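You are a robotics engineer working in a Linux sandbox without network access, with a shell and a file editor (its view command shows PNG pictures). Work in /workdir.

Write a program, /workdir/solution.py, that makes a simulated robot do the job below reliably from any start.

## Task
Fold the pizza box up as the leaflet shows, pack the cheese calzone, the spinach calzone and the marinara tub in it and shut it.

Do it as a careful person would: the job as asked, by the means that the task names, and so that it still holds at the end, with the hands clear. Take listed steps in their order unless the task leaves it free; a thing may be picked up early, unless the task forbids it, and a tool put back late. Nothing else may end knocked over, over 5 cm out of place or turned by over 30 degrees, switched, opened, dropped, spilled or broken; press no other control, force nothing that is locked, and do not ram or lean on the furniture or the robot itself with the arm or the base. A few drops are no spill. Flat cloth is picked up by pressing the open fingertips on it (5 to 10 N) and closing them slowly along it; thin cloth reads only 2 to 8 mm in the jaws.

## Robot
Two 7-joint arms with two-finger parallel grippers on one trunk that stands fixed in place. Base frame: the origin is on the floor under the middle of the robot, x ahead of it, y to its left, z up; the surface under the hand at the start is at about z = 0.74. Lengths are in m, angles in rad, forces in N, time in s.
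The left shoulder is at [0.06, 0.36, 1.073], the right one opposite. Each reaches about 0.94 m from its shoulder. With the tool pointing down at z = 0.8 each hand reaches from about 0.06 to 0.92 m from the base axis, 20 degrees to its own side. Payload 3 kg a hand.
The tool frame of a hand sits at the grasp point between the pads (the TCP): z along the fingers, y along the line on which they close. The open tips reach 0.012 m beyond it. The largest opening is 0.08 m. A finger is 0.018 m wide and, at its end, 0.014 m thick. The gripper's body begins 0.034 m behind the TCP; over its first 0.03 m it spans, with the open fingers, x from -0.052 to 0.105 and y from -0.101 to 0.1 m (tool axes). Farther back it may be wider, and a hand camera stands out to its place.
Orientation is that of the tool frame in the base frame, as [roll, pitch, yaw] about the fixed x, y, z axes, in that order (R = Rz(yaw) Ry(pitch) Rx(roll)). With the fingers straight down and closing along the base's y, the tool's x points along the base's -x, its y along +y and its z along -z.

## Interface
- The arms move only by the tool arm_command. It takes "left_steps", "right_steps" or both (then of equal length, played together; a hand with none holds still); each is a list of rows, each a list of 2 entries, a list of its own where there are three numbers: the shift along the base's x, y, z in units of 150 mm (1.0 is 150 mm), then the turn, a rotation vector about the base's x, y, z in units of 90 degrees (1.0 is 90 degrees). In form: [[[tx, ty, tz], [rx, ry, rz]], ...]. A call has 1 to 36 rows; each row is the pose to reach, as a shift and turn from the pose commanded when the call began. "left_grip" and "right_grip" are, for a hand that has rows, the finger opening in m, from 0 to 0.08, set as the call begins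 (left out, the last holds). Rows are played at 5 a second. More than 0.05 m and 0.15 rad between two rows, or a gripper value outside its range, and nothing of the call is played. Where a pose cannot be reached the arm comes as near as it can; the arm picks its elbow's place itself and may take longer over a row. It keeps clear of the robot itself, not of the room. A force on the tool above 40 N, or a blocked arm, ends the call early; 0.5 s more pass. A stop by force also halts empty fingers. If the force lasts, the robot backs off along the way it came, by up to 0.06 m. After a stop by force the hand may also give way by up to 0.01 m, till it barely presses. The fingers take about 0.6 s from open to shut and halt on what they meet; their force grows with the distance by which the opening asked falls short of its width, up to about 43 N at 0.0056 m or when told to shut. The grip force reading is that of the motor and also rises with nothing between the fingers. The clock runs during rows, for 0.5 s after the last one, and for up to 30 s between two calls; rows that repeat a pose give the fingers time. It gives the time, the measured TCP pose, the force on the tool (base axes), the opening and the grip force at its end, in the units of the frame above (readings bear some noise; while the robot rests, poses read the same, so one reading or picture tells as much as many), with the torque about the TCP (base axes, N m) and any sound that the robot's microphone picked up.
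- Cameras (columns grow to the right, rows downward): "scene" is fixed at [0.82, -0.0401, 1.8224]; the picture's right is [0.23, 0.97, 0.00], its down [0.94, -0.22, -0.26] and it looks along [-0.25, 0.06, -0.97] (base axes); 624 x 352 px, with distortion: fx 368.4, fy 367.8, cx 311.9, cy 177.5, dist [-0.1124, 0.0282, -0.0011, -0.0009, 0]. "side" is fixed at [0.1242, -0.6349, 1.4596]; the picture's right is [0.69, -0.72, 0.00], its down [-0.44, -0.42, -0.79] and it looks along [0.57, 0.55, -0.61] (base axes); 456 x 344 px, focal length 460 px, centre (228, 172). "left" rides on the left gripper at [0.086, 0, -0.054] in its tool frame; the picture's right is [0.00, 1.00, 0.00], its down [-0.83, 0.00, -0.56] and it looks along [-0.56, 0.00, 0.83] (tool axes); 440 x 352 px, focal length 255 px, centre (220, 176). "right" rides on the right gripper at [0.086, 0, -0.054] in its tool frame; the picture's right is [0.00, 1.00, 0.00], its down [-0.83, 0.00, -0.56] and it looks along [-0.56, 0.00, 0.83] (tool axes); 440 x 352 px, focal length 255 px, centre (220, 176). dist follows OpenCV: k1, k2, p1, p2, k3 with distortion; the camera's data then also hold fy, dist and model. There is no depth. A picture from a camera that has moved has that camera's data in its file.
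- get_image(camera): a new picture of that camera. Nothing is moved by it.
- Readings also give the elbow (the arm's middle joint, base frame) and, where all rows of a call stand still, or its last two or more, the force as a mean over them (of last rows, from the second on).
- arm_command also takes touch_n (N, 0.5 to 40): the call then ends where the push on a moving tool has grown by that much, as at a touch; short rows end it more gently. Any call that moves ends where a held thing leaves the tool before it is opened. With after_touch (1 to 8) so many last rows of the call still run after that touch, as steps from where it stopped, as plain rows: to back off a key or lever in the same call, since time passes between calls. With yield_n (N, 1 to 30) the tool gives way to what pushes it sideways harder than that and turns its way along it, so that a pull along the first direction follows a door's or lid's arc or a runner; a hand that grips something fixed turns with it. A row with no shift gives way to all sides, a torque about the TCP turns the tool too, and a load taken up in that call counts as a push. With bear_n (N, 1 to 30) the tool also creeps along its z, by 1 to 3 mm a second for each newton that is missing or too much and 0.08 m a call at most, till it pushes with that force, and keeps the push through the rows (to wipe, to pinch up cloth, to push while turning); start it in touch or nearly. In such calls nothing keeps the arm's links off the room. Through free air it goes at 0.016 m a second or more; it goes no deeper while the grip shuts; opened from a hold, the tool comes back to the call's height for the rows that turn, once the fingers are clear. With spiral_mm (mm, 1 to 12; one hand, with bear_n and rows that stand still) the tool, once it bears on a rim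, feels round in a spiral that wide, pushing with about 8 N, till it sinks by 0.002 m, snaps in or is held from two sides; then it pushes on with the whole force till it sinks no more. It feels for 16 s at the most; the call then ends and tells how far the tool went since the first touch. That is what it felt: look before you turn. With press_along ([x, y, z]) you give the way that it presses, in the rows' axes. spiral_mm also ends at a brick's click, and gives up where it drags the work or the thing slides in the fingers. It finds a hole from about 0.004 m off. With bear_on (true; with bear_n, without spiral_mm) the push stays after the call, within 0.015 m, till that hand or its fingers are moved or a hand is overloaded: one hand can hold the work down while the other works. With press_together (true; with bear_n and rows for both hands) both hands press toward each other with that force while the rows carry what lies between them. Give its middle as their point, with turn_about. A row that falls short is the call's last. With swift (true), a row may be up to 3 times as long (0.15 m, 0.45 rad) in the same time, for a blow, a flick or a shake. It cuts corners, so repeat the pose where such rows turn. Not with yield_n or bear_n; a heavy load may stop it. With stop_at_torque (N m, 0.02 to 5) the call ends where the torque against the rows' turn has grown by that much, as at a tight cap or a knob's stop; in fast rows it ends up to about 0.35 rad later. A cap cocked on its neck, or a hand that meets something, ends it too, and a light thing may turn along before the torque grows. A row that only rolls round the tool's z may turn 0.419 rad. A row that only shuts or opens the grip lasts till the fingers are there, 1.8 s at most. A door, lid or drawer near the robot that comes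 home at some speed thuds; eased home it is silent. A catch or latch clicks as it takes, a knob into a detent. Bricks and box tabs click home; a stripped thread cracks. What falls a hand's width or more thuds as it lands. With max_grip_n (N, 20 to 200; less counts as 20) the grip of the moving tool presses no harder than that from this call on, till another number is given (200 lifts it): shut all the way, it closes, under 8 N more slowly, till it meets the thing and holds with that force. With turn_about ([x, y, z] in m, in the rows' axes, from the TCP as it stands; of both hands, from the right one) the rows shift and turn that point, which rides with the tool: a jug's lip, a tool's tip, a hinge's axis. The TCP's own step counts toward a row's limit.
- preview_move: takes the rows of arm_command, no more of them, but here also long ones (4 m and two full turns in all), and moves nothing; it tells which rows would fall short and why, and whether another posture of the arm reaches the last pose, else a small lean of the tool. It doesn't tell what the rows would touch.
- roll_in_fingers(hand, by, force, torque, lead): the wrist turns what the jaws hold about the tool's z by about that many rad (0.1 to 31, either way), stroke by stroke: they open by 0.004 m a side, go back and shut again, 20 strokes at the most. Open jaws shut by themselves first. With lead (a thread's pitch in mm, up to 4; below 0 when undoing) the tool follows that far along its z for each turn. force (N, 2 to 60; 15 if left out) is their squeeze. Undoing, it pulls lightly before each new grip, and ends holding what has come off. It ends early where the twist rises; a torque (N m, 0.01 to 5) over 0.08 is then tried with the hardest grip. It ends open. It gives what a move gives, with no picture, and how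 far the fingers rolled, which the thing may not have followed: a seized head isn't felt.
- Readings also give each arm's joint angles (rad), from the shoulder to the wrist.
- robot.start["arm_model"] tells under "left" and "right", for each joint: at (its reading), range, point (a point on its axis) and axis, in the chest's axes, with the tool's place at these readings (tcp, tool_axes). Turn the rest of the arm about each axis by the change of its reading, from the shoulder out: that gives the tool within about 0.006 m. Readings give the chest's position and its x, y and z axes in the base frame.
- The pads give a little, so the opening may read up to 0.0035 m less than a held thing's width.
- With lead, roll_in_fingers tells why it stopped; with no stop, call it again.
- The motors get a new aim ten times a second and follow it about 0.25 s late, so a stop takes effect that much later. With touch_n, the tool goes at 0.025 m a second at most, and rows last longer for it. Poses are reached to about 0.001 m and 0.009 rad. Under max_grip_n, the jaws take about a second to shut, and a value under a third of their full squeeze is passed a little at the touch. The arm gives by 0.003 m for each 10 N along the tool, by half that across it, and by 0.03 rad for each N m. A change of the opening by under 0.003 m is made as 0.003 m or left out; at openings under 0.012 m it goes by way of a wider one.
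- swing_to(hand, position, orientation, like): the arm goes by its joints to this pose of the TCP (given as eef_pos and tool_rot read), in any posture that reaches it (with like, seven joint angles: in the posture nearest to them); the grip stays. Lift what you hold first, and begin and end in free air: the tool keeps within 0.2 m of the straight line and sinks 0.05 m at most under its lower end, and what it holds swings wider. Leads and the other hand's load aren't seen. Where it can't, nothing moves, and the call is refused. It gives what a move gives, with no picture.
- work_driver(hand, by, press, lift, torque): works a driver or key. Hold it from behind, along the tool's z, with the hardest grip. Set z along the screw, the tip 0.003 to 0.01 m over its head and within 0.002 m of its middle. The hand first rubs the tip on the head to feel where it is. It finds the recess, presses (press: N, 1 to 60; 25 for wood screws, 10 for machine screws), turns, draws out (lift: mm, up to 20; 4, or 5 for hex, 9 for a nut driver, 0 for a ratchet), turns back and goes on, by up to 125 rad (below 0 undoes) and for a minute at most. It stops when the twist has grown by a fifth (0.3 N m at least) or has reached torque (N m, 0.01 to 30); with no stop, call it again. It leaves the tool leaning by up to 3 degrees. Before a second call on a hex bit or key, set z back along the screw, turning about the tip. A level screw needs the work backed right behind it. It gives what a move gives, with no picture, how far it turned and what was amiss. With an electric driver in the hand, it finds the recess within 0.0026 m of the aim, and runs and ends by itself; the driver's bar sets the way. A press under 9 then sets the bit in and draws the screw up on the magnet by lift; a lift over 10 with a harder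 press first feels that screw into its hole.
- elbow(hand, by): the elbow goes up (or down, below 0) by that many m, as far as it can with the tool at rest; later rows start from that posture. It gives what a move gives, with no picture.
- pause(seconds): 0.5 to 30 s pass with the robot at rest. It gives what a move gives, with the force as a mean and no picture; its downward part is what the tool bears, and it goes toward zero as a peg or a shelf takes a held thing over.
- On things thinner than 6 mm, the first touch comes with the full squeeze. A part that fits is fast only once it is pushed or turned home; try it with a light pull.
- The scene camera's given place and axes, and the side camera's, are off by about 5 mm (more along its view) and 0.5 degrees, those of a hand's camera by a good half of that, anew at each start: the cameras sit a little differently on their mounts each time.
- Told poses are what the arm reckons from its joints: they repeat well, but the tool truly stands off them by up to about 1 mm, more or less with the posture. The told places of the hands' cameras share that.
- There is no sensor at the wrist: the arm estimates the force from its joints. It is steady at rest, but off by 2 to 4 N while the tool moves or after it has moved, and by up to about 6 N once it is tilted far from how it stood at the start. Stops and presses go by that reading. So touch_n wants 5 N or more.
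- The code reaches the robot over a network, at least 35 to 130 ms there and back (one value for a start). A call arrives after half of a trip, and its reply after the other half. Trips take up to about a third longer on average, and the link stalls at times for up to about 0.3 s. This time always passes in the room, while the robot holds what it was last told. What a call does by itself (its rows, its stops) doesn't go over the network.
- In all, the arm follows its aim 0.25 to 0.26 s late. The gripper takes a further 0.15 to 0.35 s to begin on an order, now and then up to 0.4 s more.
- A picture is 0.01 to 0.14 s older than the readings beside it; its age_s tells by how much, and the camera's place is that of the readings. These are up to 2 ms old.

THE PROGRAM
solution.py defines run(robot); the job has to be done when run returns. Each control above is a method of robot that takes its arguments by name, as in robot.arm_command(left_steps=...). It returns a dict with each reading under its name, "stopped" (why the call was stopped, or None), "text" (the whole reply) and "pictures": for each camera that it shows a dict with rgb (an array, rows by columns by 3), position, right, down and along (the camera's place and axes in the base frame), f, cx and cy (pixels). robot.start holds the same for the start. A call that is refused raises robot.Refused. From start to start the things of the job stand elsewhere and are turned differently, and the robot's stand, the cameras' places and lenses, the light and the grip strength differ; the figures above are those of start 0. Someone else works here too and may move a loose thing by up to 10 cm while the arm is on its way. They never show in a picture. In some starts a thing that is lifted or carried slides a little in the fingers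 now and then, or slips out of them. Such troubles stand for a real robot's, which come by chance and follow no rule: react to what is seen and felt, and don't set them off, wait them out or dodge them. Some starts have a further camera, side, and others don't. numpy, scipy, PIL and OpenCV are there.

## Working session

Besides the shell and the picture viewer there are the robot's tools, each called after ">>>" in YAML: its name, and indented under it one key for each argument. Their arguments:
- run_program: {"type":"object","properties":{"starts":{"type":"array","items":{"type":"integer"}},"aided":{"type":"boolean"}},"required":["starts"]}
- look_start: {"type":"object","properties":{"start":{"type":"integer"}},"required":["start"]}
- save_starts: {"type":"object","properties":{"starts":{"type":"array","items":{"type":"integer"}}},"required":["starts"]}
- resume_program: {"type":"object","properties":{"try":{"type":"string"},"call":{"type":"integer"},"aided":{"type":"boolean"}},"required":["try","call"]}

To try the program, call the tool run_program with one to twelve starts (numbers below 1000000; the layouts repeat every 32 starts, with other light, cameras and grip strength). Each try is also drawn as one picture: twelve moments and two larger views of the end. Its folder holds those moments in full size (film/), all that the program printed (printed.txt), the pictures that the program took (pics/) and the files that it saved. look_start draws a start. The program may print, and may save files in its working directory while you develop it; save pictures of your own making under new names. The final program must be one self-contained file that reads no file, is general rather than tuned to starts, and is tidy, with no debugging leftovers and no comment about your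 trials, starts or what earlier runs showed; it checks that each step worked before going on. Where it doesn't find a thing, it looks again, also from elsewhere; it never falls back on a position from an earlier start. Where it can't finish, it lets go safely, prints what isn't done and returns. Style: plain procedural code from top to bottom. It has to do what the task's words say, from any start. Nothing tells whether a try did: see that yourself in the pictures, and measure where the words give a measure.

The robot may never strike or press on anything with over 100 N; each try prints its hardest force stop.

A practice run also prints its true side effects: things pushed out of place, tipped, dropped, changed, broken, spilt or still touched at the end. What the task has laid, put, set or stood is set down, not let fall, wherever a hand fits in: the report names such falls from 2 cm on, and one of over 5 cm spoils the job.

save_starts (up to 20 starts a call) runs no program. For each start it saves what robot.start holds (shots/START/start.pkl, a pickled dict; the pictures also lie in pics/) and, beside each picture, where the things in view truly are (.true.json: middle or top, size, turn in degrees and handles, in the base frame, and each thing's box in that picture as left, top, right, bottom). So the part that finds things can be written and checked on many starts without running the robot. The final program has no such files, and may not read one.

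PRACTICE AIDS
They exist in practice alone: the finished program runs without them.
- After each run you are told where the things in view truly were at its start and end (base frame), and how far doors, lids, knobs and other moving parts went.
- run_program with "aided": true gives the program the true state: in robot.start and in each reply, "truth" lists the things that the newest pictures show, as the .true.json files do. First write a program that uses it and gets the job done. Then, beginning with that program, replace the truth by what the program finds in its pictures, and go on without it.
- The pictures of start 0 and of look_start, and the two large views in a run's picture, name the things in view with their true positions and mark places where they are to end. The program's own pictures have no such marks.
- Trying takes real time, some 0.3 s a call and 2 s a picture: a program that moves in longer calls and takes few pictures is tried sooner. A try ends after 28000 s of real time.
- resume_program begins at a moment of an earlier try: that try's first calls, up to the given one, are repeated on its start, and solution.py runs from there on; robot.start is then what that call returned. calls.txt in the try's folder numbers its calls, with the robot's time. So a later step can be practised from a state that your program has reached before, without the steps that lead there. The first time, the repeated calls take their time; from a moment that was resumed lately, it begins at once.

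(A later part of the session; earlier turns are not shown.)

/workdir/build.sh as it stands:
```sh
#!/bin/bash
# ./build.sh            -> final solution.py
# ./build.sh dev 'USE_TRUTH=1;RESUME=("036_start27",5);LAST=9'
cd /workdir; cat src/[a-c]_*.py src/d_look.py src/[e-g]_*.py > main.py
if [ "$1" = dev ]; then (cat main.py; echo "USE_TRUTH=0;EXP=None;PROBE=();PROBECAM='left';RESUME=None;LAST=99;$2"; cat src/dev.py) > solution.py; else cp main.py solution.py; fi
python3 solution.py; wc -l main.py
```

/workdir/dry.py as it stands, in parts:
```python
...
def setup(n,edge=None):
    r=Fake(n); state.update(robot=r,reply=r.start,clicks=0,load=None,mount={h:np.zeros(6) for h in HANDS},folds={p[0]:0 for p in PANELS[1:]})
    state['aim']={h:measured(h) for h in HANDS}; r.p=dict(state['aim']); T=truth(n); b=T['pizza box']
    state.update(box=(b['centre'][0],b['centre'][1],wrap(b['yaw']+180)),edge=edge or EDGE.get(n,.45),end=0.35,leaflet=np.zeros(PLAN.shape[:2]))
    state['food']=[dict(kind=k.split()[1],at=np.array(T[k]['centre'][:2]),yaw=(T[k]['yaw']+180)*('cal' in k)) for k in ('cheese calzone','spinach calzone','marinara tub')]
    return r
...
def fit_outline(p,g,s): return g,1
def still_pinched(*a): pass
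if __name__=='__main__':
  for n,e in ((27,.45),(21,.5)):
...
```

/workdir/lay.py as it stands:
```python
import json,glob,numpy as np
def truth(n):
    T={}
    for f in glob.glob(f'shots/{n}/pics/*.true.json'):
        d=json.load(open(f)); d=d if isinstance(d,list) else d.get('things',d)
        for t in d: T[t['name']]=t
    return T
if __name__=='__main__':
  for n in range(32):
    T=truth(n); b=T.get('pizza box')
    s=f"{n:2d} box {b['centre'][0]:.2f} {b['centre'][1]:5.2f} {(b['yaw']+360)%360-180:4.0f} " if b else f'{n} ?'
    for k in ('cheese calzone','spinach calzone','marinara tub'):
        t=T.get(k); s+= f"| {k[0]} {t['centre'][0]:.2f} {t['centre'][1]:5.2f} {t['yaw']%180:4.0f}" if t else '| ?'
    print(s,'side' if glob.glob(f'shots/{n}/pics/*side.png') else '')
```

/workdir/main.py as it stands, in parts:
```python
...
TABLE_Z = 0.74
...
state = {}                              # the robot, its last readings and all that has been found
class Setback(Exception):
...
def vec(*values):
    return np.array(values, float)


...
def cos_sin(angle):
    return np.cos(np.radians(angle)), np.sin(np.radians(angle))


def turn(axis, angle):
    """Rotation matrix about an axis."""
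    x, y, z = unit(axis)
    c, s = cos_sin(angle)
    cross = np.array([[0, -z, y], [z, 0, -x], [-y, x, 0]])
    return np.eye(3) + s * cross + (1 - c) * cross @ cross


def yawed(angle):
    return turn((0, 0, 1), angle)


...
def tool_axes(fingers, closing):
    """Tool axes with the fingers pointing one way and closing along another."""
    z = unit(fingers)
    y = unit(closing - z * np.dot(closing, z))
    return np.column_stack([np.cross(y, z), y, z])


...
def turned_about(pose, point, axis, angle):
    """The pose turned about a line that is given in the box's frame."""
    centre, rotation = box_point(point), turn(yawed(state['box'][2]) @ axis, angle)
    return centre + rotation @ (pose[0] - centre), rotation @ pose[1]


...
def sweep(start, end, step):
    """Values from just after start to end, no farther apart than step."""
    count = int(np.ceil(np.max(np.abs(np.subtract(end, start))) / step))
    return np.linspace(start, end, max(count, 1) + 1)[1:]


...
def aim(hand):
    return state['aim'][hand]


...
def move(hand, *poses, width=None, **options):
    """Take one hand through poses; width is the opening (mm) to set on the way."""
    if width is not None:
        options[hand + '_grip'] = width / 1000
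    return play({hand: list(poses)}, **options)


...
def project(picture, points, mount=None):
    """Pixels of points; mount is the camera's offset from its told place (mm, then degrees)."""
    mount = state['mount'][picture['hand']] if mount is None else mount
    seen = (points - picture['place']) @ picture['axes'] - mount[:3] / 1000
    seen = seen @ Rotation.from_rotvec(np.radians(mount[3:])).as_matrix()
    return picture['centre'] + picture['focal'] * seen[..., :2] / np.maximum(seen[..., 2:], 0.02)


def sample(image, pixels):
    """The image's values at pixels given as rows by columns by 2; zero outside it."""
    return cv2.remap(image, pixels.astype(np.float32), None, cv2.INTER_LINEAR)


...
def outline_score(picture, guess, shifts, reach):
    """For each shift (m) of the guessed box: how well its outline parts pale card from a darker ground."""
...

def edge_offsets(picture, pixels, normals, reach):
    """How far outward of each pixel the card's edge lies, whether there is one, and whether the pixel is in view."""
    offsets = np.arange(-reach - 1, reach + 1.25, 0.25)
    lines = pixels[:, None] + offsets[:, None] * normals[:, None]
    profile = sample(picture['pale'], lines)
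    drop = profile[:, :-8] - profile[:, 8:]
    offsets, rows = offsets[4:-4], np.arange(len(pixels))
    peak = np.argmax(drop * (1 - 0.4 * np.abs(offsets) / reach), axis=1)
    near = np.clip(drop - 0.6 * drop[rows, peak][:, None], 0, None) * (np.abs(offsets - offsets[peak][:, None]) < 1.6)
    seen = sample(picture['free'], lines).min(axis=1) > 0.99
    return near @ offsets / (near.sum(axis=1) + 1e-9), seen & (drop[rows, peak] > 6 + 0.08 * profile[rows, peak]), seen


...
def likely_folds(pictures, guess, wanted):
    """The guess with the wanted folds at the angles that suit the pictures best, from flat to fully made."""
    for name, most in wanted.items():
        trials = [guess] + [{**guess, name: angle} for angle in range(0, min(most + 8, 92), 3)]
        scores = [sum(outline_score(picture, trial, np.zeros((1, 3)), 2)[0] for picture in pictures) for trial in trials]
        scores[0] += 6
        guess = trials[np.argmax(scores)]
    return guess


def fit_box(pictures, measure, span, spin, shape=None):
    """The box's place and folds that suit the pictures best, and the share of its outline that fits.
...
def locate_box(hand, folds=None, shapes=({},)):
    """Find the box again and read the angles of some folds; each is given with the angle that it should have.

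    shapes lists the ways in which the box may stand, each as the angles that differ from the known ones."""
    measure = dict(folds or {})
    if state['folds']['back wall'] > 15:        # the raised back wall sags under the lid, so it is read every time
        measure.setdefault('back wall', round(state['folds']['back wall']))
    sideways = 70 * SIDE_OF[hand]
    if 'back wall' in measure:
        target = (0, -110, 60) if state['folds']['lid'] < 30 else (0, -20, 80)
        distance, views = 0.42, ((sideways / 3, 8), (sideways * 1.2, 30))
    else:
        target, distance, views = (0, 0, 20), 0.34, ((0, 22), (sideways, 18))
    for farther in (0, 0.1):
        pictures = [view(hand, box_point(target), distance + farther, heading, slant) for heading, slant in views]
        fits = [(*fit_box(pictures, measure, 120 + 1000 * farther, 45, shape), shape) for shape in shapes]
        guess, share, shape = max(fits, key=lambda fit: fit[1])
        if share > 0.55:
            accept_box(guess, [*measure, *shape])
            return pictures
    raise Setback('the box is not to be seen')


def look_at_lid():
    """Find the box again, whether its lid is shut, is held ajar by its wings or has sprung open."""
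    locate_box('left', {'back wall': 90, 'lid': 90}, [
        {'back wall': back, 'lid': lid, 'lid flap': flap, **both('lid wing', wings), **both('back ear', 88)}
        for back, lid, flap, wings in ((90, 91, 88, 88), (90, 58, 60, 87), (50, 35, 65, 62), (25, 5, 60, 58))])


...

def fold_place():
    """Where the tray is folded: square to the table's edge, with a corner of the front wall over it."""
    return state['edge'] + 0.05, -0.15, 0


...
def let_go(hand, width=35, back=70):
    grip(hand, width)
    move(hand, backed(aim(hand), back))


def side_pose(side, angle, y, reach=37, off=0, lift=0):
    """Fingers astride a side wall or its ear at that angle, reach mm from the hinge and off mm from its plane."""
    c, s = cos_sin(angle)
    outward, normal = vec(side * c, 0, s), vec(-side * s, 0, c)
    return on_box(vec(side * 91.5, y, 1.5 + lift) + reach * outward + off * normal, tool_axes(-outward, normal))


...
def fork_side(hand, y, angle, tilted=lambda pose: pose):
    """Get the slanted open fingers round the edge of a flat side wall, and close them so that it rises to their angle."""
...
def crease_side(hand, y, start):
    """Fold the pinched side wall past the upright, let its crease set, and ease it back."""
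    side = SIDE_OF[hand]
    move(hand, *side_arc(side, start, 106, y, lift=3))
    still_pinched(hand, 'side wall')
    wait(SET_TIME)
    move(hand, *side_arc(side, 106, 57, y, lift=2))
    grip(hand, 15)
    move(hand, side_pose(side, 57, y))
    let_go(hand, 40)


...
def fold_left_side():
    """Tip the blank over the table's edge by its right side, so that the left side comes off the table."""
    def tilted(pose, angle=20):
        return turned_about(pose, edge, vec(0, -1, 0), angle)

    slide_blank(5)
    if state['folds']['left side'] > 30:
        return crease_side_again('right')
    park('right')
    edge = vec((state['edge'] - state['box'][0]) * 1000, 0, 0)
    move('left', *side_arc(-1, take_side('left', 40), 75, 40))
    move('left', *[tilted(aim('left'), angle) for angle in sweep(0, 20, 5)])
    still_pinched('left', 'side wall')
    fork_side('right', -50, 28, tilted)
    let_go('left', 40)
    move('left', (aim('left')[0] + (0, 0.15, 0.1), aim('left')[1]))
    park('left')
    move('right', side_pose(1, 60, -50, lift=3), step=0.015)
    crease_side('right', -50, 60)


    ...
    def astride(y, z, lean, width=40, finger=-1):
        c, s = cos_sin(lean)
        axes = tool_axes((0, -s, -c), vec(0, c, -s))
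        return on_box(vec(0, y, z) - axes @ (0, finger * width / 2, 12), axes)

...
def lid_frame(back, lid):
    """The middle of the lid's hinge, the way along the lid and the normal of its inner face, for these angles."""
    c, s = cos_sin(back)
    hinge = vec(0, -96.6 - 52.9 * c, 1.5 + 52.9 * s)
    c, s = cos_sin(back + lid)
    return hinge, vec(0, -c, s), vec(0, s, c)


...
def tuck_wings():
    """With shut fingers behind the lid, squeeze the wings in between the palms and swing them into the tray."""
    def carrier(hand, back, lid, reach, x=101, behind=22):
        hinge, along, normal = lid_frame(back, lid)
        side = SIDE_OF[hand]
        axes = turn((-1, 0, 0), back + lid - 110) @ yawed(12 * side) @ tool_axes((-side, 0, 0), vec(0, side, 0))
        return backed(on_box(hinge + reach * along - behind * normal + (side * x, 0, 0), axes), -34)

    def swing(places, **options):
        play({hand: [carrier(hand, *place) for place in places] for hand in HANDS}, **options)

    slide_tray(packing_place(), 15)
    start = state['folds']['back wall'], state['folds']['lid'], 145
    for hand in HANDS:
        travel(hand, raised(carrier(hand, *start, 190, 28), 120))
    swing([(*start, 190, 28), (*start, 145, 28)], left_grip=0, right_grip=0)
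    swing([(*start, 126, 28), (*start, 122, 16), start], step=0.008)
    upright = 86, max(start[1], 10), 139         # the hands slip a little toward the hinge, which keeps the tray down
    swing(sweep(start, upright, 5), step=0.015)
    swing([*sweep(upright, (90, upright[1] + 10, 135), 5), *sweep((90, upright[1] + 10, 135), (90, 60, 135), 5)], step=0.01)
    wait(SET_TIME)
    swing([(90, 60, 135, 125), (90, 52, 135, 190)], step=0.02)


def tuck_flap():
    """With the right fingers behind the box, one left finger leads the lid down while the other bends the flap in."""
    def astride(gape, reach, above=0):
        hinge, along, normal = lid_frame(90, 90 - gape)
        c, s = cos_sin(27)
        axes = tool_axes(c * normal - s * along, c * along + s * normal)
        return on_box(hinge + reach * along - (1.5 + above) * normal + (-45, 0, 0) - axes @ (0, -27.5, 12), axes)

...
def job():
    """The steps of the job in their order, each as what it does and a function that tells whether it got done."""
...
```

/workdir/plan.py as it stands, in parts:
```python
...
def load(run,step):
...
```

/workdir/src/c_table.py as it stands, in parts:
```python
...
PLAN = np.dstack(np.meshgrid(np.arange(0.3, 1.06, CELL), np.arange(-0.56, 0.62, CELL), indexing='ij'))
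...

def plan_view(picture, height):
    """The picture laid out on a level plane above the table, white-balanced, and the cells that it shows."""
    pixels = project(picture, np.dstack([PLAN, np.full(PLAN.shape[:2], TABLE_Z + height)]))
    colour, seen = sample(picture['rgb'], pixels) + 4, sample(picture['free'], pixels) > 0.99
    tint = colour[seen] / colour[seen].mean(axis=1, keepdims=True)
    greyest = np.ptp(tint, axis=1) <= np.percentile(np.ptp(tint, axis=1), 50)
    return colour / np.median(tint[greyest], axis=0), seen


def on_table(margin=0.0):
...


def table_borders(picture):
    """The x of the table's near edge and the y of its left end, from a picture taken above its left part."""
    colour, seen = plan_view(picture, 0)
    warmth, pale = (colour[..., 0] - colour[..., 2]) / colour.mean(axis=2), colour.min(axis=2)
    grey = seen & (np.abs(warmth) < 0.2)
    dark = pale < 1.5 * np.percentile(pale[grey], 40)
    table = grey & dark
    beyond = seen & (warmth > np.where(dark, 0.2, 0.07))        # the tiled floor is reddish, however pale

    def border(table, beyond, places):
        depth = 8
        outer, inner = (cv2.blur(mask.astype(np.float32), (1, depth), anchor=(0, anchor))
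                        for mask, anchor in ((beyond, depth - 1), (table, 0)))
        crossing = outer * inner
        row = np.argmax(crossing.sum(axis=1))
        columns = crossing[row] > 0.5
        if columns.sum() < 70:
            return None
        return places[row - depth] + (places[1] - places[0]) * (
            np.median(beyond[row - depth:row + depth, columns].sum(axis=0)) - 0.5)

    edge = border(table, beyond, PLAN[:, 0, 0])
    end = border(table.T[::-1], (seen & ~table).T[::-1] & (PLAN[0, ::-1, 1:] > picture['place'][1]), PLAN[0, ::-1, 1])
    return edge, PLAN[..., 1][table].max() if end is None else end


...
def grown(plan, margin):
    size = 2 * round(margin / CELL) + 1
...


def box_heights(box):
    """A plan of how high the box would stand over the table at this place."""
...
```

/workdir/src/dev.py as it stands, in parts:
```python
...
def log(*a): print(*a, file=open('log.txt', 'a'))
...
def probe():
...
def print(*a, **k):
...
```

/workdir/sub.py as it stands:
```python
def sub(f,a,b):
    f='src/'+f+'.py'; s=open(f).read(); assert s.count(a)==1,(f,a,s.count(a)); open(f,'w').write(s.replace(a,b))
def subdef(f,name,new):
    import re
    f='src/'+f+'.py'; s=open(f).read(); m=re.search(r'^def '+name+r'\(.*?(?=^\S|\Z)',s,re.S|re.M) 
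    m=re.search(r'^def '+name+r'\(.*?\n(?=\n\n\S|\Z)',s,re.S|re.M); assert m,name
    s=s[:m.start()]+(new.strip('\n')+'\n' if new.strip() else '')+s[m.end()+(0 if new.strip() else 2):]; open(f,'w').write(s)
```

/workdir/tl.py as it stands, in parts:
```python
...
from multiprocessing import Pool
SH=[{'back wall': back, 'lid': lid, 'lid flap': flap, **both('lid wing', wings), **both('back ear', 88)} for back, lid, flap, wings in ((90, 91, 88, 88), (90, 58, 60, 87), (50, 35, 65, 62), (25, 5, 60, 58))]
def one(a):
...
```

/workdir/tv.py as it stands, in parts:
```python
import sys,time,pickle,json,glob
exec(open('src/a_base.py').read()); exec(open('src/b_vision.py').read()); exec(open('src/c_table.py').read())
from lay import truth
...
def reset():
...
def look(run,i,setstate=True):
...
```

```bash
cd /workdir && cat > p.py <<'EOF'
from sub import *
subdef('c_table','plan_view','''
def laid_out(picture, height):
    """The picture laid out on a level plane above the table, and the cells that it shows."""
    pixels = project(picture, np.dstack([PLAN, np.full(PLAN.shape[:2], TABLE_Z + height)]))
    return sample(picture['rgb'], pixels) + 4, sample(picture['free'], pixels) > 0.99


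def plan_view(picture, height):
    """As laid_out, with the colours balanced so that the table's top and the card are grey."""
    colour, seen = laid_out(picture, height)
    tint = colour[seen & on_table()]
    tint /= tint.mean(axis=1, keepdims=True)
    greyest = np.ptp(tint, axis=1) <= np.percentile(np.ptp(tint, axis=1), 50)
    return colour / np.median(tint[greyest], axis=0), seen
''')
subdef('c_table','table_borders','''
def table_borders(picture):
    """The x of the table's near edge and the y of its left end: the lines where the reddish floor gives way to grey."""
    colour, seen = laid_out(picture, 0)
    warmth = np.log(colour[..., 0] / colour[..., 2])
    seen &= grown(box_heights(state['box']), 0.006) == 0

    def border(warmth, seen, places):
        depth = 6
        warmth, seen = (cv2.blur(plan.astype(np.float32), (1, depth - 1)) for plan in (warmth, seen))
        fall = (warmth[:-depth] - warmth[depth:] - 0.1).clip(0) * (seen[:-depth] * seen[depth:] > 0.99)
        row = np.argmax(np.sum(fall.clip(0, 0.3), axis=1))
        if np.sum(fall[row] > 0.08) < 70:
            return None
        weights = fall[:, fall[row] > 0.08].sum(axis=1) * (np.abs(np.arange(len(fall)) - row) <= depth)
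        return np.average((places[:-depth] + places[depth:]) / 2, weights=weights)

    edge = border(warmth, seen & (PLAN[..., 0] < state['box'][0]), PLAN[:, 0, 0])
    end = border(warmth.T[::-1], (seen & (PLAN[..., 1] > picture['place'][1])).T[::-1], PLAN[0, ::-1, 1])
    return edge, PLAN[..., 1][seen].max() if end is None else end
''')
sub('d_look','''        fits = [(*fit_box(pictures, measure, 120 + 1000 * farther, 45, shape), shape) for shape in shapes]
        guess, share, shape = max(fits, key=lambda fit: fit[1])
''','''        fits = [(*fit_box(pictures, measure, 120 + 1000 * farther, 45, shape), shape) for shape in shapes]
        guess, share, shape = max(fits, key=lambda fit: agreement(pictures, fit[0]))
''')
sub('b_vision','''        scores = [sum(outline_score(picture, trial, np.zeros((1, 3)), 2)[0] for picture in pictures) for trial in trials]
''','''        scores = [agreement(pictures, trial) for trial in trials]
''')
sub('b_vision','''def edge_offsets(''','''def agreement(pictures, guess):
    """How much of the pale outline in these pictures the guessed box accounts for."""
    return sum(outline_score(picture, guess, np.zeros((1, 3)), 2)[0] for picture in pictures)


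def edge_offsets(''')
EOF
PYTHONPATH=. python3 p.py; cat > te.py <<'EOF'
exec(open('tv.py').read())
import os,re
from multiprocessing import Pool
def one(r):
    reset(); 
    q=pickle.load(open(f'runs/{r}/looks/010.pkl','rb')); state['mount']=q['state']['mount']; state['box']=q['state']['box']
    p=look(r,1,False); e,n=table_borders(p)
    old=re.search(r'edge (\S+) end (\S+)',open(f'runs/{r}/log.txt').read())
    return f"{r:13s} {e and round(e,4)} {n:.4f} old {old and old.groups()}"
runs=[r for r in sorted(os.listdir('runs')) if r>='057' and os.path.exists(f'runs/{r}/step00.pkl') and os.path.exists(f'runs/{r}/looks/010.pkl')]
with Pool(8) as P:
    for s in P.map(one,runs): print(s)
EOF
python3 te.py
```

```text
057_start0    0.4515 0.5479 old ('0.4510', '0.547')
057_start1    0.4512 0.4477 old ('0.4510', '0.447')
057_start21   0.5013 0.3485 old ('0.5010', '0.349')
057_start4    0.4512 0.3477 old ('0.4510', '0.347')
059_start10   0.5014 0.4480 old ('0.5010', '0.447')
059_start15   0.5018 0.3987 old ('0.5010', '0.399')
059_start19   0.5016 0.5484 old ('0.5010', '0.547')
059_start31   0.4517 0.4480 old ('0.4510', '0.447')
059_start32   0.4525 0.5450 old ('0.4510', '0.545')
059_start33   0.4519 0.4463 old ('0.4510', '0.445')
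060_start15   0.5008 0.3976 old ('0.5010', '0.397')
060_start16   0.4531 0.4488 old ('0.4530', '0.449')
060_start38   0.4511 0.4475 old ('0.4510', '0.447')
060_start44   0.5013 0.4486 old ('0.5010', '0.449')
060_start56   0.4517 0.3479 old ('0.4510', '0.347')
060_start7    0.4515 0.3984 old ('0.4510', '0.399')
067_start2    0.4518 0.3978 old ('0.4530', '0.397')
067_start3    0.5009 0.4485 old ('0.5010', '0.449')
067_start5    0.5003 0.5453 old ('0.5010', '0.545')
067_start56   0.4518 0.3475 old ('0.4510', '0.347')
067_start8    0.452 0.4977 old ('0.4510', '0.497')
067_start9    0.4518 0.4470 old ('0.4510', '0.447')
068_start11   0.4991 0.3984 old ('0.4990', '0.399')
068_start13   0.4533 0.3481 old None
068_start14   0.4515 0.4471 old ('0.4510', '0.447')
068_start17   0.4506 0.5453 old ('0.4510', '0.545')
068_start18   0.4523 0.4984 old ('0.4530', '0.497')
068_start20   0.5517 0.5007 old ('0.5510', '0.499')
068_start22   0.5025 0.5001 old ('0.5010', '0.499')
068_start23   0.4531 0.3485 old ('0.4530', '0.349')
068_start25   0.4517 0.4963 old ('0.4510', '0.497')
068_start26   0.5013 0.3978 old None
068_start28   0.4515 0.4478 old ('0.4510', '0.447')
068_start29   0.4514 0.4465 old ('0.4510', '0.447')
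```

```bash
cd /workdir && sed -i 's/^EDGE=.*/EDGE={**{n:0.5 for n in (3,5,10,11,12,15,19,21,22,26)},20:0.55}/' dry.py && ./build.sh dev '' && cat > dry1.py <<'EOF'
exec(open('dry.py').read().split("if __name__")[0])
from multiprocessing import Pool
def look_at_lid():
    state['folds'].update({'back wall':90,'lid':91 if state.get('flap') else 58}); return []
_tf=tuck_flap
def tuck_flap(): _tf(); state['flap']=1
_play=play
def play(paths,*a,**k):
    state['clicks']=5; return _play(paths,*a,**k)
def one(a):
    n,e=a; r=setup(n,e); state['flap']=0; out=[]; state['end']=0.5
    for i,(what,step) in list(enumerate(job()))[1:]:
        try: ok=step()
        except Exception as x: ok=repr(x)
        w={k:float(v) for k,v in r.warn.items() if v<0.12 or k[1]=='wrists'}
        if w or ok is not True: out.append((i,ok,w))
        r.warn={}
    return a,out
with Pool(4) as p:
    for n,out in p.imap(one,eval(sys.argv[1])):
        print(n)
        for o in out: print('   ',*o)
EOF
time python3 dry1.py "[(20,.55),(22,.5),(18,.45),(20,.6)]"; nproc
```

```text
1638 main.py
(20, 0.55)
    2 TypeError("'NoneType' object is not subscriptable") {}
    3 TypeError("'NoneType' object is not subscriptable") {}
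    4 TypeError("'NoneType' object is not subscriptable") {('fold_ear:1249', 'right'): -0.244, ('fold_ear:1250', 'right'): -0.194, ('pinch:243', 'right'): -0.198, ('fold_ear:1252', 'right'): -0.337, ('fold_ear:1256', 'right'): -0.322, ('let_go:1151', 'right'): -0.207, ('let_go:1152', 'right'): -0.235, ('fold_ear:1248', 'right'): -0.311}
    5 TypeError("'NoneType' object is not subscriptable") {}
    6 TypeError("'NoneType' object is not subscriptable") {}
    7 TypeError("'NoneType' object is not subscriptable") {}
    8 TypeError("'NoneType' object is not subscriptable") {}
    9 TypeError("'NoneType' object is not subscriptable") {}
    10 TypeError("'NoneType' object is not subscriptable") {}
    11 TypeError("'NoneType' object is not subscriptable") {}
    12 TypeError("'NoneType' object is not subscriptable") {}
    13 TypeError("'NoneType' object is not subscriptable") {}
    15 True {('tuck_flap:1506', 'left'): -0.005, ('tuck_flap:1508', 'left'): -0.48}
(22, 0.5)
    2 TypeError("'NoneType' object is not subscriptable") {}
    3 TypeError("'NoneType' object is not subscriptable") {}
    4 TypeError("'NoneType' object is not subscriptable") {('fold_ear:1249', 'right'): -0.208, ('fold_ear:1250', 'right'): -0.15, ('pinch:243', 'right'): -0.155, ('fold_ear:1252', 'right'): -0.382, ('fold_ear:1256', 'right'): -0.368, ('let_go:1151', 'right'): -0.264, ('let_go:1152', 'right'): -0.278, ('fold_ear:1248', 'right'): -0.335}
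    5 TypeError("'NoneType' object is not subscriptable") {}
    6 TypeError("'NoneType' object is not subscriptable") {}
    7 TypeError("'NoneType' object is not subscriptable") {}
    8 TypeError("'NoneType' object is not subscriptable") {}
    9 TypeError("'NoneType' object is not subscriptable") {}
    10 TypeError("'NoneType' object is not subscriptable") {}
    11 TypeError("'NoneType' object is not subscriptable") {}
    12 TypeError("'NoneType' object is not subscriptable") {}
    13 TypeError("'NoneType' object is not subscriptable") {}
(18, 0.45)
    2 TypeError("'NoneType' object is not subscriptable") {}
    3 TypeError("'NoneType' object is not subscriptable") {}
    4 TypeError("'NoneType' object is not subscriptable") {('fold_ear:1249', 'right'): -0.157, ('fold_ear:1250', 'right'): -0.109, ('pinch:243', 'right'): -0.108, ('fold_ear:1252', 'right'): -0.422, ('fold_ear:1256', 'right'): -0.408, ('let_go:1151', 'right'): -0.314, ('let_go:1152', 'right'): -0.318, ('fold_ear:1248', 'right'): -0.359}
    5 TypeError("'NoneType' object is not subscriptable") {}
    6 TypeError("'NoneType' object is not subscriptable") {}
    7 TypeError("'NoneType' object is not subscriptable") {}
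    8 TypeError("'NoneType' object is not subscriptable") {}
    9 TypeError("'NoneType' object is not subscriptable") {}
    10 TypeError("'NoneType' object is not subscriptable") {}
    11 TypeError("'NoneType' object is not subscriptable") {}
    12 TypeError("'NoneType' object is not subscriptable") {}
    13 TypeError("'NoneType' object is not subscriptable") {}
(20, 0.6)
    2 TypeError("'NoneType' object is not subscriptable") {}
    3 TypeError("'NoneType' object is not subscriptable") {}
    4 TypeError("'NoneType' object is not subscriptable") {('fold_ear:1249', 'right'): -0.289, ('fold_ear:1250', 'right'): -0.227, ('pinch:243', 'right'): -0.24, ('fold_ear:1252', 'right'): -0.281, ('fold_ear:1256', 'right'): -0.263, ('let_go:1151', 'right'): -0.141, ('let_go:1152', 'right'): -0.164, ('fold_ear:1248', 'right'): -0.019, ('park:285', 'right'): -0.039}
    5 TypeError("'NoneType' object is not subscriptable") {}
    6 TypeError("'NoneType' object is not subscriptable") {}
    7 TypeError("'NoneType' object is not subscriptable") {}
    8 TypeError("'NoneType' object is not subscriptable") {}
    9 TypeError("'NoneType' object is not subscriptable") {}
    10 TypeError("'NoneType' object is not subscriptable") {}
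    11 TypeError("'NoneType' object is not subscriptable") {}
    12 TypeError("'NoneType' object is not subscriptable") {}
    13 TypeError("'NoneType' object is not subscriptable") {}
    15 True {('tuck_flap:1500', 'left'): -0.004, ('tuck_flap:1502', 'left'): -0.015, ('tuck_flap:1503', 'left'): -0.026, ('tuck_flap:1504', 'left'): -0.028, ('tuck_flap:1505', 'left'): -0.029, ('tuck_flap:1506', 'left'): -0.044, ('tuck_flap:1508', 'left'): -0.047}
2
real	0m31.643s
user	1m1.558s
sys	0m0.291s
```

```bash
cd /workdir && sed -i 's/^def still_pinched(\*a): pass/def still_pinched(*a): pass\ndef agreement(*a): return 0/' dry.py && time python3 dry1.py "[(20,.55),(22,.5),(18,.45),(20,.6)]"; python3 - <<'EOF'
import pickle
for n in range(32):
    s=pickle.load(open(f'/workdir/shots/{n}/start.pkl','rb')); print(n,s['chest position'],end='; ')
EOF
```

```text
Setback: there is no place to look from
Setback: there is no place to look from
Setback: there is no place to look from
(20, 0.55)
    3 True {('fork_side:1172', 'right'): -0.043, ('fork_side:1173', 'right'): -0.023, ('fork_side:1174', 'right'): -0.01, ('fork_side:1175', 'right'): -0.01, ('fork_side:1176', 'right'): -0.017, ('pinch:243', 'right'): -0.022, ('fold_left_side:1234', 'right'): -0.101, ('crease_side:1194', 'right'): -0.448, ('crease_side:1197', 'right'): -0.408, ('crease_side:1198', 'right'): 0.057, ('crease_side:1199', 'right'): 0.061, ('let_go:1151', 'right'): 0.061, ('let_go:1152', 'right'): -0.022, ('locate_box:698', 'right'): -0.026}
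    4 True {('fold_ear:1249', 'right'): -0.01}
    8 True {('raise_lid:1417', 'wrists'): 0.182}
    15 True {('tuck_flap:1506', 'left'): -0.005, ('tuck_flap:1508', 'left'): -0.48}
(22, 0.5)
    8 True {('raise_lid:1417', 'wrists'): 0.182}
    14 True {('tuck_wings:1471', 'left'): 0.093, ('tuck_wings:1471', 'right'): 0.092}
(18, 0.45)
    8 True {('raise_lid:1417', 'wrists'): 0.182}
    14 True {('tuck_wings:1471', 'left'): 0.093, ('tuck_wings:1471', 'right'): 0.092}
(20, 0.6)
    3 True {('fork_side:1172', 'right'): -0.081, ('fork_side:1173', 'right'): -0.074, ('fork_side:1174', 'right'): -0.055, ('fork_side:1175', 'right'): -0.055, ('fork_side:1176', 'right'): -0.064, ('pinch:243', 'right'): -0.061, ('fold_left_side:1234', 'right'): -0.049, ('crease_side:1194', 'right'): -0.398, ('crease_side:1197', 'right'): -0.352, ('crease_side:1198', 'right'): -0.043, ('crease_side:1199', 'right'): -0.038, ('let_go:1151', 'right'): -0.038, ('let_go:1152', 'right'): -0.061, ('locate_box:698', 'right'): -0.074}
    4 True {('fold_ear:1248', 'right'): -0.015, ('fold_ear:1249', 'right'): -0.052, ('fold_ear:1250', 'right'): -0.036, ('pinch:243', 'right'): -0.038, ('fold_ear:1252', 'right'): -0.016, ('fold_ear:1256', 'right'): -0.022, ('let_go:1151', 'right'): -0.025, ('let_go:1152', 'right'): -0.038, ('park:285', 'right'): -0.041}
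    8 False {('raise_lid:1400', 'left'): -0.009, ('raise_lid:1401', 'left'): -0.005, ('raise_lid:1417', 'wrists'): 0.182}
    15 True {('tuck_flap:1500', 'left'): -0.004, ('tuck_flap:1502', 'left'): -0.015, ('tuck_flap:1503', 'left'): -0.026, ('tuck_flap:1504', 'left'): -0.028, ('tuck_flap:1505', 'left'): -0.029, ('tuck_flap:1506', 'left'): -0.044, ('tuck_flap:1508', 'left'): -0.047}
0 [0.0001, 0.0, 1.073]; 1 [-0.0002, 0.0002, 1.0729]; 2 [-0.0001, 0.0, 1.073]; 3 [0.0, 0.0001, 1.0731]; 4 [0.0, -0.0, 1.0731]; 5 [-0.0, -0.0002, 1.0731]; 6 [-0.0, -0.0001, 1.0731]; 7 [-0.0001, 0.0002, 1.0731]; 8 [0.0002, 0.0, 1.0731]; 9 [0.0, 0.0, 1.0731]; 10 [-0.0001, 0.0001, 1.0731]; 11 [-0.0001, -0.0001, 1.073]; 12 [0.0001, 0.0001, 1.073]; 13 [-0.0001, -0.0001, 1.0729]; 14 [0.0001, 0.0, 1.073]; 15 [0.0001, 0.0002, 1.0731]; 16 [0.0, -0.0, 1.073]; 17 [0.0001, -0.0, 1.073]; 18 [0.0001, 0.0, 1.0729]; 19 [-0.0002, 0.0, 1.0731]; 20 [0.0, 0.0001, 1.0731]; 21 [0.0002, 0.0, 1.073]; 22 [0.0001, 0.0001, 1.0729]; 23 [0.0002, 0.0002, 1.073]; 24 [0.0, 0.0, 1.0729]; 25 [-0.0, -0.0001, 1.073]; 26 [-0.0, -0.0002, 1.073]; 27 [-0.0002, 0.0, 1.073]; 28 [0.0, 0.0001, 1.073]; 29 [0.0001, 0.0001, 1.073]; 30 [-0.0, 0.0001, 1.073]; 31 [-0.0, -0.0, 1.0731]; 
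real	0m35.036s
user	1m3.191s
sys	0m0.334s
```

```bash
cd /workdir && sed -n 1496,1510p main.py; grep -n "out of reach" runs/06[078]*/log.txt | grep -v start20 | cut -c1-250 | head -20; awk '/STEP 15/{f=1} f' runs/068_start22/log.txt | cut -c1-200 | head -30
```

```text
    move('right', backstop(-108, 57), step=0.005)
    hover = astride(gape, 160, 55)
    travel('left', (hover[0] + (0, 0.08, 0.02), hover[1]))
    move('left', hover, astride(gape, 160, 15), width=55)
    move('left', *[astride(angle, 160) for angle in np.r_[gape, sweep(gape, 20, 5)]], step=0.008)
    move('left', astride(20, 127), step=0.004)
    move('left', *[astride(angle, 127) for angle in sweep(20, 10.5, 1.5)])
    move('left', astride(10.5, 141, 4), step=0.004)
    move('left', astride(10.5, 143, 45), astride(10.5, 104, 45))
    move('left', *[astride(angle, 104, 31) for angle in sweep(13, 1, 2)])
    move('left', astride(-4, 104, 31), touch_n=6)
    wait(SET_TIME)
    move('left', raised(aim('left'), 80), (hover[0] + (0, 0.15, 0), hover[1]))
    park('left')
    move('right', backstop(-125, 57), step=0.005)
runs/060_start38/log.txt:326:[403] press_tabs:1103<roll_front_wall:1344  L(2.7 91.2 37.2) F(1.7 0.6 -1.5) op16.3/0.0 R(-9.8 -110.1 18.2) F(1.2 -4.2 12.9) op0.0/33.2 left hand out of reach, approached as far as the arm can: row 1 (row 1: the arm can't
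runs/060_start7/log.txt:291:[359] press_tabs:1103<roll_front_wall:1344  L(1.8 93.1 34.7) F(-0.8 0.5 -0.4) op16.3/0.1 R(-9.4 -110.2 17.8) F(-1.4 -4.3 10.5) op0.0/33.3 left hand out of reach, approached as far as the arm can: row 1 (row 1: the arm can'
==== STEP 15 call 549 t=1344.3 cpu=64: tuck the flap in and shut the lid 
[550] travel:271<park:285 SW L(-508.6 -171.0 309.8) F(0.3 0.7 -0.8) op79.5/0.0
[551] travel:271<tuck_flap:1486 SW R(-4.3 -160.2 200.0) F(0.0 -2.2 0.0) op0.0/27.5
[552] tuck_flap:1487<shut_lid:1580  R(-4.4 -125.2 56.5) F(0.2 -0.6 -2.0) op79.5/0.1
[553] tuck_flap:1488<shut_lid:1580  R(-3.7 -108.1 56.8) F(-0.7 -3.2 -1.3) op79.5/0.0
[554] travel:271<tuck_flap:1490 SW L(-125.3 43.1 217.0) F(-0.9 0.7 0.5) op79.5/0.1
[555] tuck_flap:1491<shut_lid:1580  L(-43.9 60.1 163.6) F(-0.5 -1.3 -2.6) op54.6/0.1
[556] tuck_flap:1492<shut_lid:1580  L(-44.9 82.4 119.4) F(0.3 1.2 -0.1) op54.6/0.0
[557] tuck_flap:1493<shut_lid:1580  L(-45.1 52.2 109.2) F(-1.6 5.7 0.2) op55.2/1.8
[558] tuck_flap:1494<shut_lid:1580  L(-44.7 58.4 83.8) F(-2.5 2.3 0.1) op55.2/2.2
[559] tuck_flap:1495<shut_lid:1580  L(-44.2 70.5 89.1) F(-2.5 -2.5 -1.3) op54.6/0.0
[560] tuck_flap:1496<shut_lid:1580  L(-44.7 26.5 122.8) F(-1.2 -0.2 -1.1) op54.6/0.0
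[561] tuck_flap:1497<shut_lid:1580  L(-44.5 36.5 87.7) F(-2.0 0.8 1.3) op54.6/0.0
[562] tuck_flap:1498<shut_lid:1580  L(-44.4 38.1 81.0) F(0.4 -0.6 1.7) op54.3/0.1 stopped in row 1 (left hand): the force on the tool changed by as much as was asked; the commanded pose now lies on th
[565] tuck_flap:1500<shut_lid:1580  L(-195.3 45.1 196.9) F(1.3 1.3 -2.7) op54.6/0.1
[566] travel:271<park:285 SW L(-509.5 -171.3 310.2) F(-1.4 1.1 -0.5) op54.6/0.0
[567] tuck_flap:1502<shut_lid:1580  R(-3.8 -124.9 56.9) F(-0.4 -2.1 -1.5) op79.5/0.0
[568] tuck_flap:1503<shut_lid:1580  R(-3.9 -150.0 169.0) F(0.3 -1.2 -3.4) op79.5/0.1
[569] travel:267<park:285  R(-3.7 -150.6 179.4) F(-2.0 -0.7 -1.8) op79.5/0.1
[570] travel:271<park:285 SW R(589.6 -207.7 309.6) F(-2.7 -0.5 -2.6) op79.5/0.0
[571] travel:271<view:341 SW L(2.9 -13.6 417.6) F(-2.1 1.6 -1.9) op54.6/0.1
[572] view:343<locate_box:690  L(2.6 -13.5 417.7) F(-2.1 1.6 -1.8) op79.5/0.1
[575] travel:271<view:341 SW L(-119.9 -28.3 396.2) F(0.6 1.1 -0.3) op79.5/0.0
FIT [55, 56] share 0.94 at (614.0 -3.3 -88.3) err (2.8 -0.3 0.7) {'back wall': (88, 90.0), 'lid': (95, 92.1)} TRUE {'lid flap': 88.1}
FIT [55, 56] share 0.87 at (614.1 -3.0 -88.3) err (2.9 0.1 0.7) {'back wall': (88, 90.0), 'lid': (91, 92.1)} TRUE {'lid flap': 88.1}
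FIT [55, 56] share 0.55 at (613.5 -3.4 -88.2) err (2.3 -0.4 0.8) {'back wall': (16, 90.0), 'lid': (22, 92.1)} TRUE {'lid flap': 88.1}
FIT [55, 56] share 0.55 at (613.6 -3.4 -88.2) err (2.4 -0.4 0.8) {'back wall': (51, 90.0), 'lid': (5, 92.1)} TRUE {'lid flap': 88.1}
[578] withdraw:1513<run:1716  L(-119.6 -34.5 396.0) F(0.7 1.2 -0.6) op79.5/0.1
[579] withdraw:1513<run:1716  R(590.2 -211.7 309.5) F(-1.8 -0.9 -1.8) op79.5/0.2
[580] travel:271<park:285 SW L(-509.0 -178.7 310.2) F(-0.2 1.6 -0.5) op79.5/0.0
```

```bash
cd /workdir && sed -n 1468,1474p main.py && cat > p.py <<'EOF'
from sub import *
sub('f_fold','''def fold_place():
    """Where the tray is folded: square to the table's edge, with a corner of the front wall over it."""
    return state['edge'] + 0.05, -0.15, 0
''','''def stretch():
    """From 0 for a table that stands near to 1 for one so far off that the arms can only just reach round the box."""
    return np.clip((state['edge'] - 0.505) / 0.045, 0, 1)


def fold_place():
    """Where the tray is folded: square to the table's edge, with a corner of the front wall over it."""
    return state['edge'] + 0.05 - 0.01 * stretch(), -0.15 - 0.03 * stretch(), 0
''')
sub('f_fold','''    def tilted(pose, angle=20):
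        return turned_about(pose, edge, vec(0, -1, 0), angle)
''','''    def tilted(pose, part=1.0):
        return turned_about(pose, edge, vec(0, -1, 0), part * (20 + 10 * stretch()))
''')
sub('f_fold',"*[tilted(aim('left'), angle) for angle in sweep(0, 20, 5)]","*[tilted(aim('left'), part) for part in sweep(0, 1, 0.25)]")
sub('f_fold','''    fork_side('right', -50, 28, tilted)''','''    y = -50 - 20 * stretch()
    fork_side('right', y, 28, tilted)''')
sub('f_fold','''side_pose(1, 60, -50, lift=3), step=0.015)
    crease_side('right', -50, 60)''','''side_pose(1, 60, y, lift=3), step=0.015)
    crease_side('right', y, 60)''')
sub('f_fold','''    move(hand, side_pose(side, 57, y))
    let_go(hand, 40)''','''    move(hand, side_pose(side, 57, y))
    let_go(hand, 40, 70 - 30 * stretch())''')
sub('f_fold','''        axes = tool_axes(c * normal - s * along, c * along + s * normal)
''','''        axes = turn((0, -1, 0), 12 * stretch()) @ tool_axes(c * normal - s * along, c * along + s * normal)
''')
sub('f_fold','''    def carrier(hand, back, lid, reach, x=101, behind=22):''','''    def carrier(hand, back, lid, reach, x=101, behind=22, skew=12):''')
sub('f_fold',"yawed(12 * side) @ tool_axes((-side, 0, 0), vec(0, side, 0))","yawed(skew * side) @ tool_axes((-side, 0, 0), vec(0, side, 0))")
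sub('f_fold','''    swing([(*start, 126, 28), (*start, 122, 16), start], step=0.008)
''','''    swing([(*start, 120, 27, 0), (*start, 102, 24, 0), start], step=0.008, twist=0.05)     # skew palms would jam at first
''')
EOF
PYTHONPATH=. python3 p.py; ./build.sh dev ''; sed -i 's/^_tf=tuck_flap/_tw=tuck_wings\ndef tuck_wings(): _tw(); x,y,w=state["box"]; state["box"]=x+0.018,y-0.004,w\n_tf=tuck_flap/' dry1.py; python3 dry1.py "[(20,.552),(18,.45)]"
```

```text
    slide_tray(packing_place(), 15)
    start = state['folds']['back wall'], state['folds']['lid'], 145
    for hand in HANDS:
        travel(hand, raised(carrier(hand, *start, 190, 28), 120))
    swing([(*start, 190, 28), (*start, 145, 28)], left_grip=0, right_grip=0)
    swing([(*start, 126, 28), (*start, 122, 16), start], step=0.008)
    upright = 86, max(start[1], 10), 139         # the hands slip a little toward the hinge, which keeps the tray down
1644 main.py
(20, 0.552)
    8 True {('raise_lid:1423', 'wrists'): 0.182}
    15 True {('tuck_flap:1512', 'left'): -0.011, ('tuck_flap:1514', 'left'): -0.5}
(18, 0.45)
    8 True {('raise_lid:1423', 'wrists'): 0.182}
    14 True {('tuck_wings:1477', 'left'): 0.093, ('tuck_wings:1477', 'right'): 0.092}
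```

```bash
cd /workdir && cat > p.py <<'EOF'
from sub import *
sub('f_fold','''    def astride(gape, reach, above=0):
        hinge, along, normal = lid_frame(90, 90 - gape)
        c, s = cos_sin(27)''','''    def astride(gape, reach, above=0, lean=27):
        hinge, along, normal = lid_frame(90, 90 - gape)
        c, s = cos_sin(lean)''')
sub('f_fold','''astride(10.5, 143, 45), astride(10.5, 104, 45))
    move('left', *[astride(angle, 104, 31) for angle in sweep(13, 1, 2)])
    move('left', astride(-4, 104, 31), touch_n=6)''','''astride(10.5, 143, 45), astride(10.5, 99, 45, 15))
    move('left', *[astride(angle, 99, 18, 15) for angle in sweep(13, 1, 2)])
    move('left', astride(-4, 99, 18, 15), touch_n=6)''')
sub('d_look','''    """Find the box again, whether its lid is shut, is held ajar by its wings or has sprung open."""
    locate_box(''','''    """Find the box again, whether its lid is shut, is held ajar by its wings or has sprung open."""
    return locate_box(''')
sub('f_fold','''    swing([(*start, 120, 27, 0), (*start, 102, 24, 0), start], step=0.008, twist=0.05)     # skew palms would jam at first
''','''    # the palms stay square till the wings are steep enough to slide on them
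    swing([(*start, 120, 27, 0), (*start, 102, 24, 0), start], step=0.008, twist=0.05)
''')
sub('d_look',"    return locate_box('left', {'back wall': 90","    locate_box('left', {'back wall': 90")
EOF
PYTHONPATH=. python3 p.py; ./build.sh dev ''; python3 dry1.py "[(20,.552),(22,.5)]"; cat > exp.py <<'EOF'
_rows=rows_through
def play2(paths,step=0.04,twist=0.14,**o):
    rows=_rows(paths,step,twist)
    for i in range(len(rows['left'])):
        if _play({h:[rows[h][i]] for h in rows},**o): return True
        probe()
_play=play
def play(paths,*a,**k):
    if k.get('twist')==0.05 and len(paths)==2: return play2(paths,0.005,0.05)
    return _play(paths,*a,**k)
EOF
./build.sh dev 'RESUME=["068_start14",14];EXP="exp.py"'
```

```text
1645 main.py
(20, 0.552)
    8 True {('raise_lid:1423', 'wrists'): 0.182}
(22, 0.5)
    8 True {('raise_lid:1423', 'wrists'): 0.182}
    14 True {('tuck_wings:1477', 'left'): 0.093, ('tuck_wings:1477', 'right'): 0.092}
1645 main.py
```

>>> resume_program:
  try: "068_start14"
  call: 556
  aided: true

```text
start 14: the program ran to its end; ended at 1459 s after 81 calls; force stops 0; side effects: none; picture: runs/069_start14/film.png
truly, at the start (base frame, m): pizza box middle [0.707, -0.142, 0.741], turned 179.0 degrees; cheese calzone middle [0.515, 0.127, 0.753], turned -102.0 degrees; pizza box inside top [0.707, -0.144, 0.743], turned 179.0 degrees; spinach calzone middle [0.625, 0.156, 0.753], turned 86.0 degrees; marinara tub middle [0.761, 0.205, 0.754], turned -8.0 degrees; pizza box right back ear middle [0.587, -0.263, 0.741], turned to 0.0 degrees (shut 90.0, open 0.0); pizza box right side middle [0.589, -0.14, 0.741], turned to 0.0 degrees (shut 90.0, open 0.0); pizza box right lid wing middle [0.594, -0.385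, 0.741], turned to 0.0 degrees (shut 90.0, open 0.0); pizza box right front ear middle [0.592, -0.018, 0.741], turned to -0.0 degrees (shut 90.0, open 0.0); pizza box inner wall middle [0.711, 0.04, 0.741], turned to -0.0 degrees (shut 90.0, open 0.0); pizza box back wall middle [0.705, -0.266, 0.741], turned to -0.0 degrees (shut 90.0, open 0.0); pizza box wall top middle [0.71, 0.011, 0.741], turned to -0.0 degrees (shut 90.0, open 0.0); pizza box lid middle [0.702, -0.384, 0.741], turned to 0.0 degrees (shut 90.0, open 0.0); pizza box front wall middle [0.71, -0.019, 0.741], turned to -0.0 degrees (shut 90.0, open 0.0); pizza box lid flap middle [0.7, -0.497, 0.741], turned to 0.0 degrees (shut 90.0, open 0.0); pizza box left back ear middle [0.823, -0.267, 0.741], turned to 0.0 degrees (shut 90.0, open 0.0)
truly, at the end (base frame, m): pizza box middle [0.61, -0.003, 0.741], turned 90.0 degrees; cheese calzone middle [0.584, -0.04, 0.756], turned 0.0 degrees; pizza box inside top [0.608, -0.003, 0.743], turned 90.0 degrees; spinach calzone middle [0.584, 0.032, 0.756], turned 180.0 degrees; marinara tub middle [0.66, -0.005, 0.757], turned -12.0 degrees
truly, parts that move: pizza box right back ear turns from 90 (shut) to 0 (open) degrees: 0 at the start, 0 to 123.4 on the way, 89.6 at the end; pizza box right side turns from 90 (shut) to 0 (open) degrees: 0 at the start, 0 to 103.2 on the way, 89.5 at the end; pizza box right lid wing turns from 90 (shut) to 0 (open) degrees: 0 at the start, -0.3 to 114.6 on the way, 88 at the end; pizza box right front ear turns from 90 (shut) to 0 (open) degrees: -0 at the start, -0.1 to 108.7 on the way, 89.6 at the end; pizza box inner wall turns from 90 (shut) to 0 (open) degrees: -0 at the start, -0 to 110.6 on the way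, 89 at the end; pizza box back wall turns from 90 (shut) to 0 (open) degrees: -0 at the start, -0.8 to 90.4 on the way, 89.4 at the end; pizza box wall top turns from 90 (shut) to 0 (open) degrees: -0 at the start, -0 to 98.3 on the way, 90.2 at the end; pizza box lid turns from 90 (shut) to 0 (open) degrees: 0 at the start, -1.7 to 92.6 on the way, 92.6 at the end
The box is folded, packed and shut.
```

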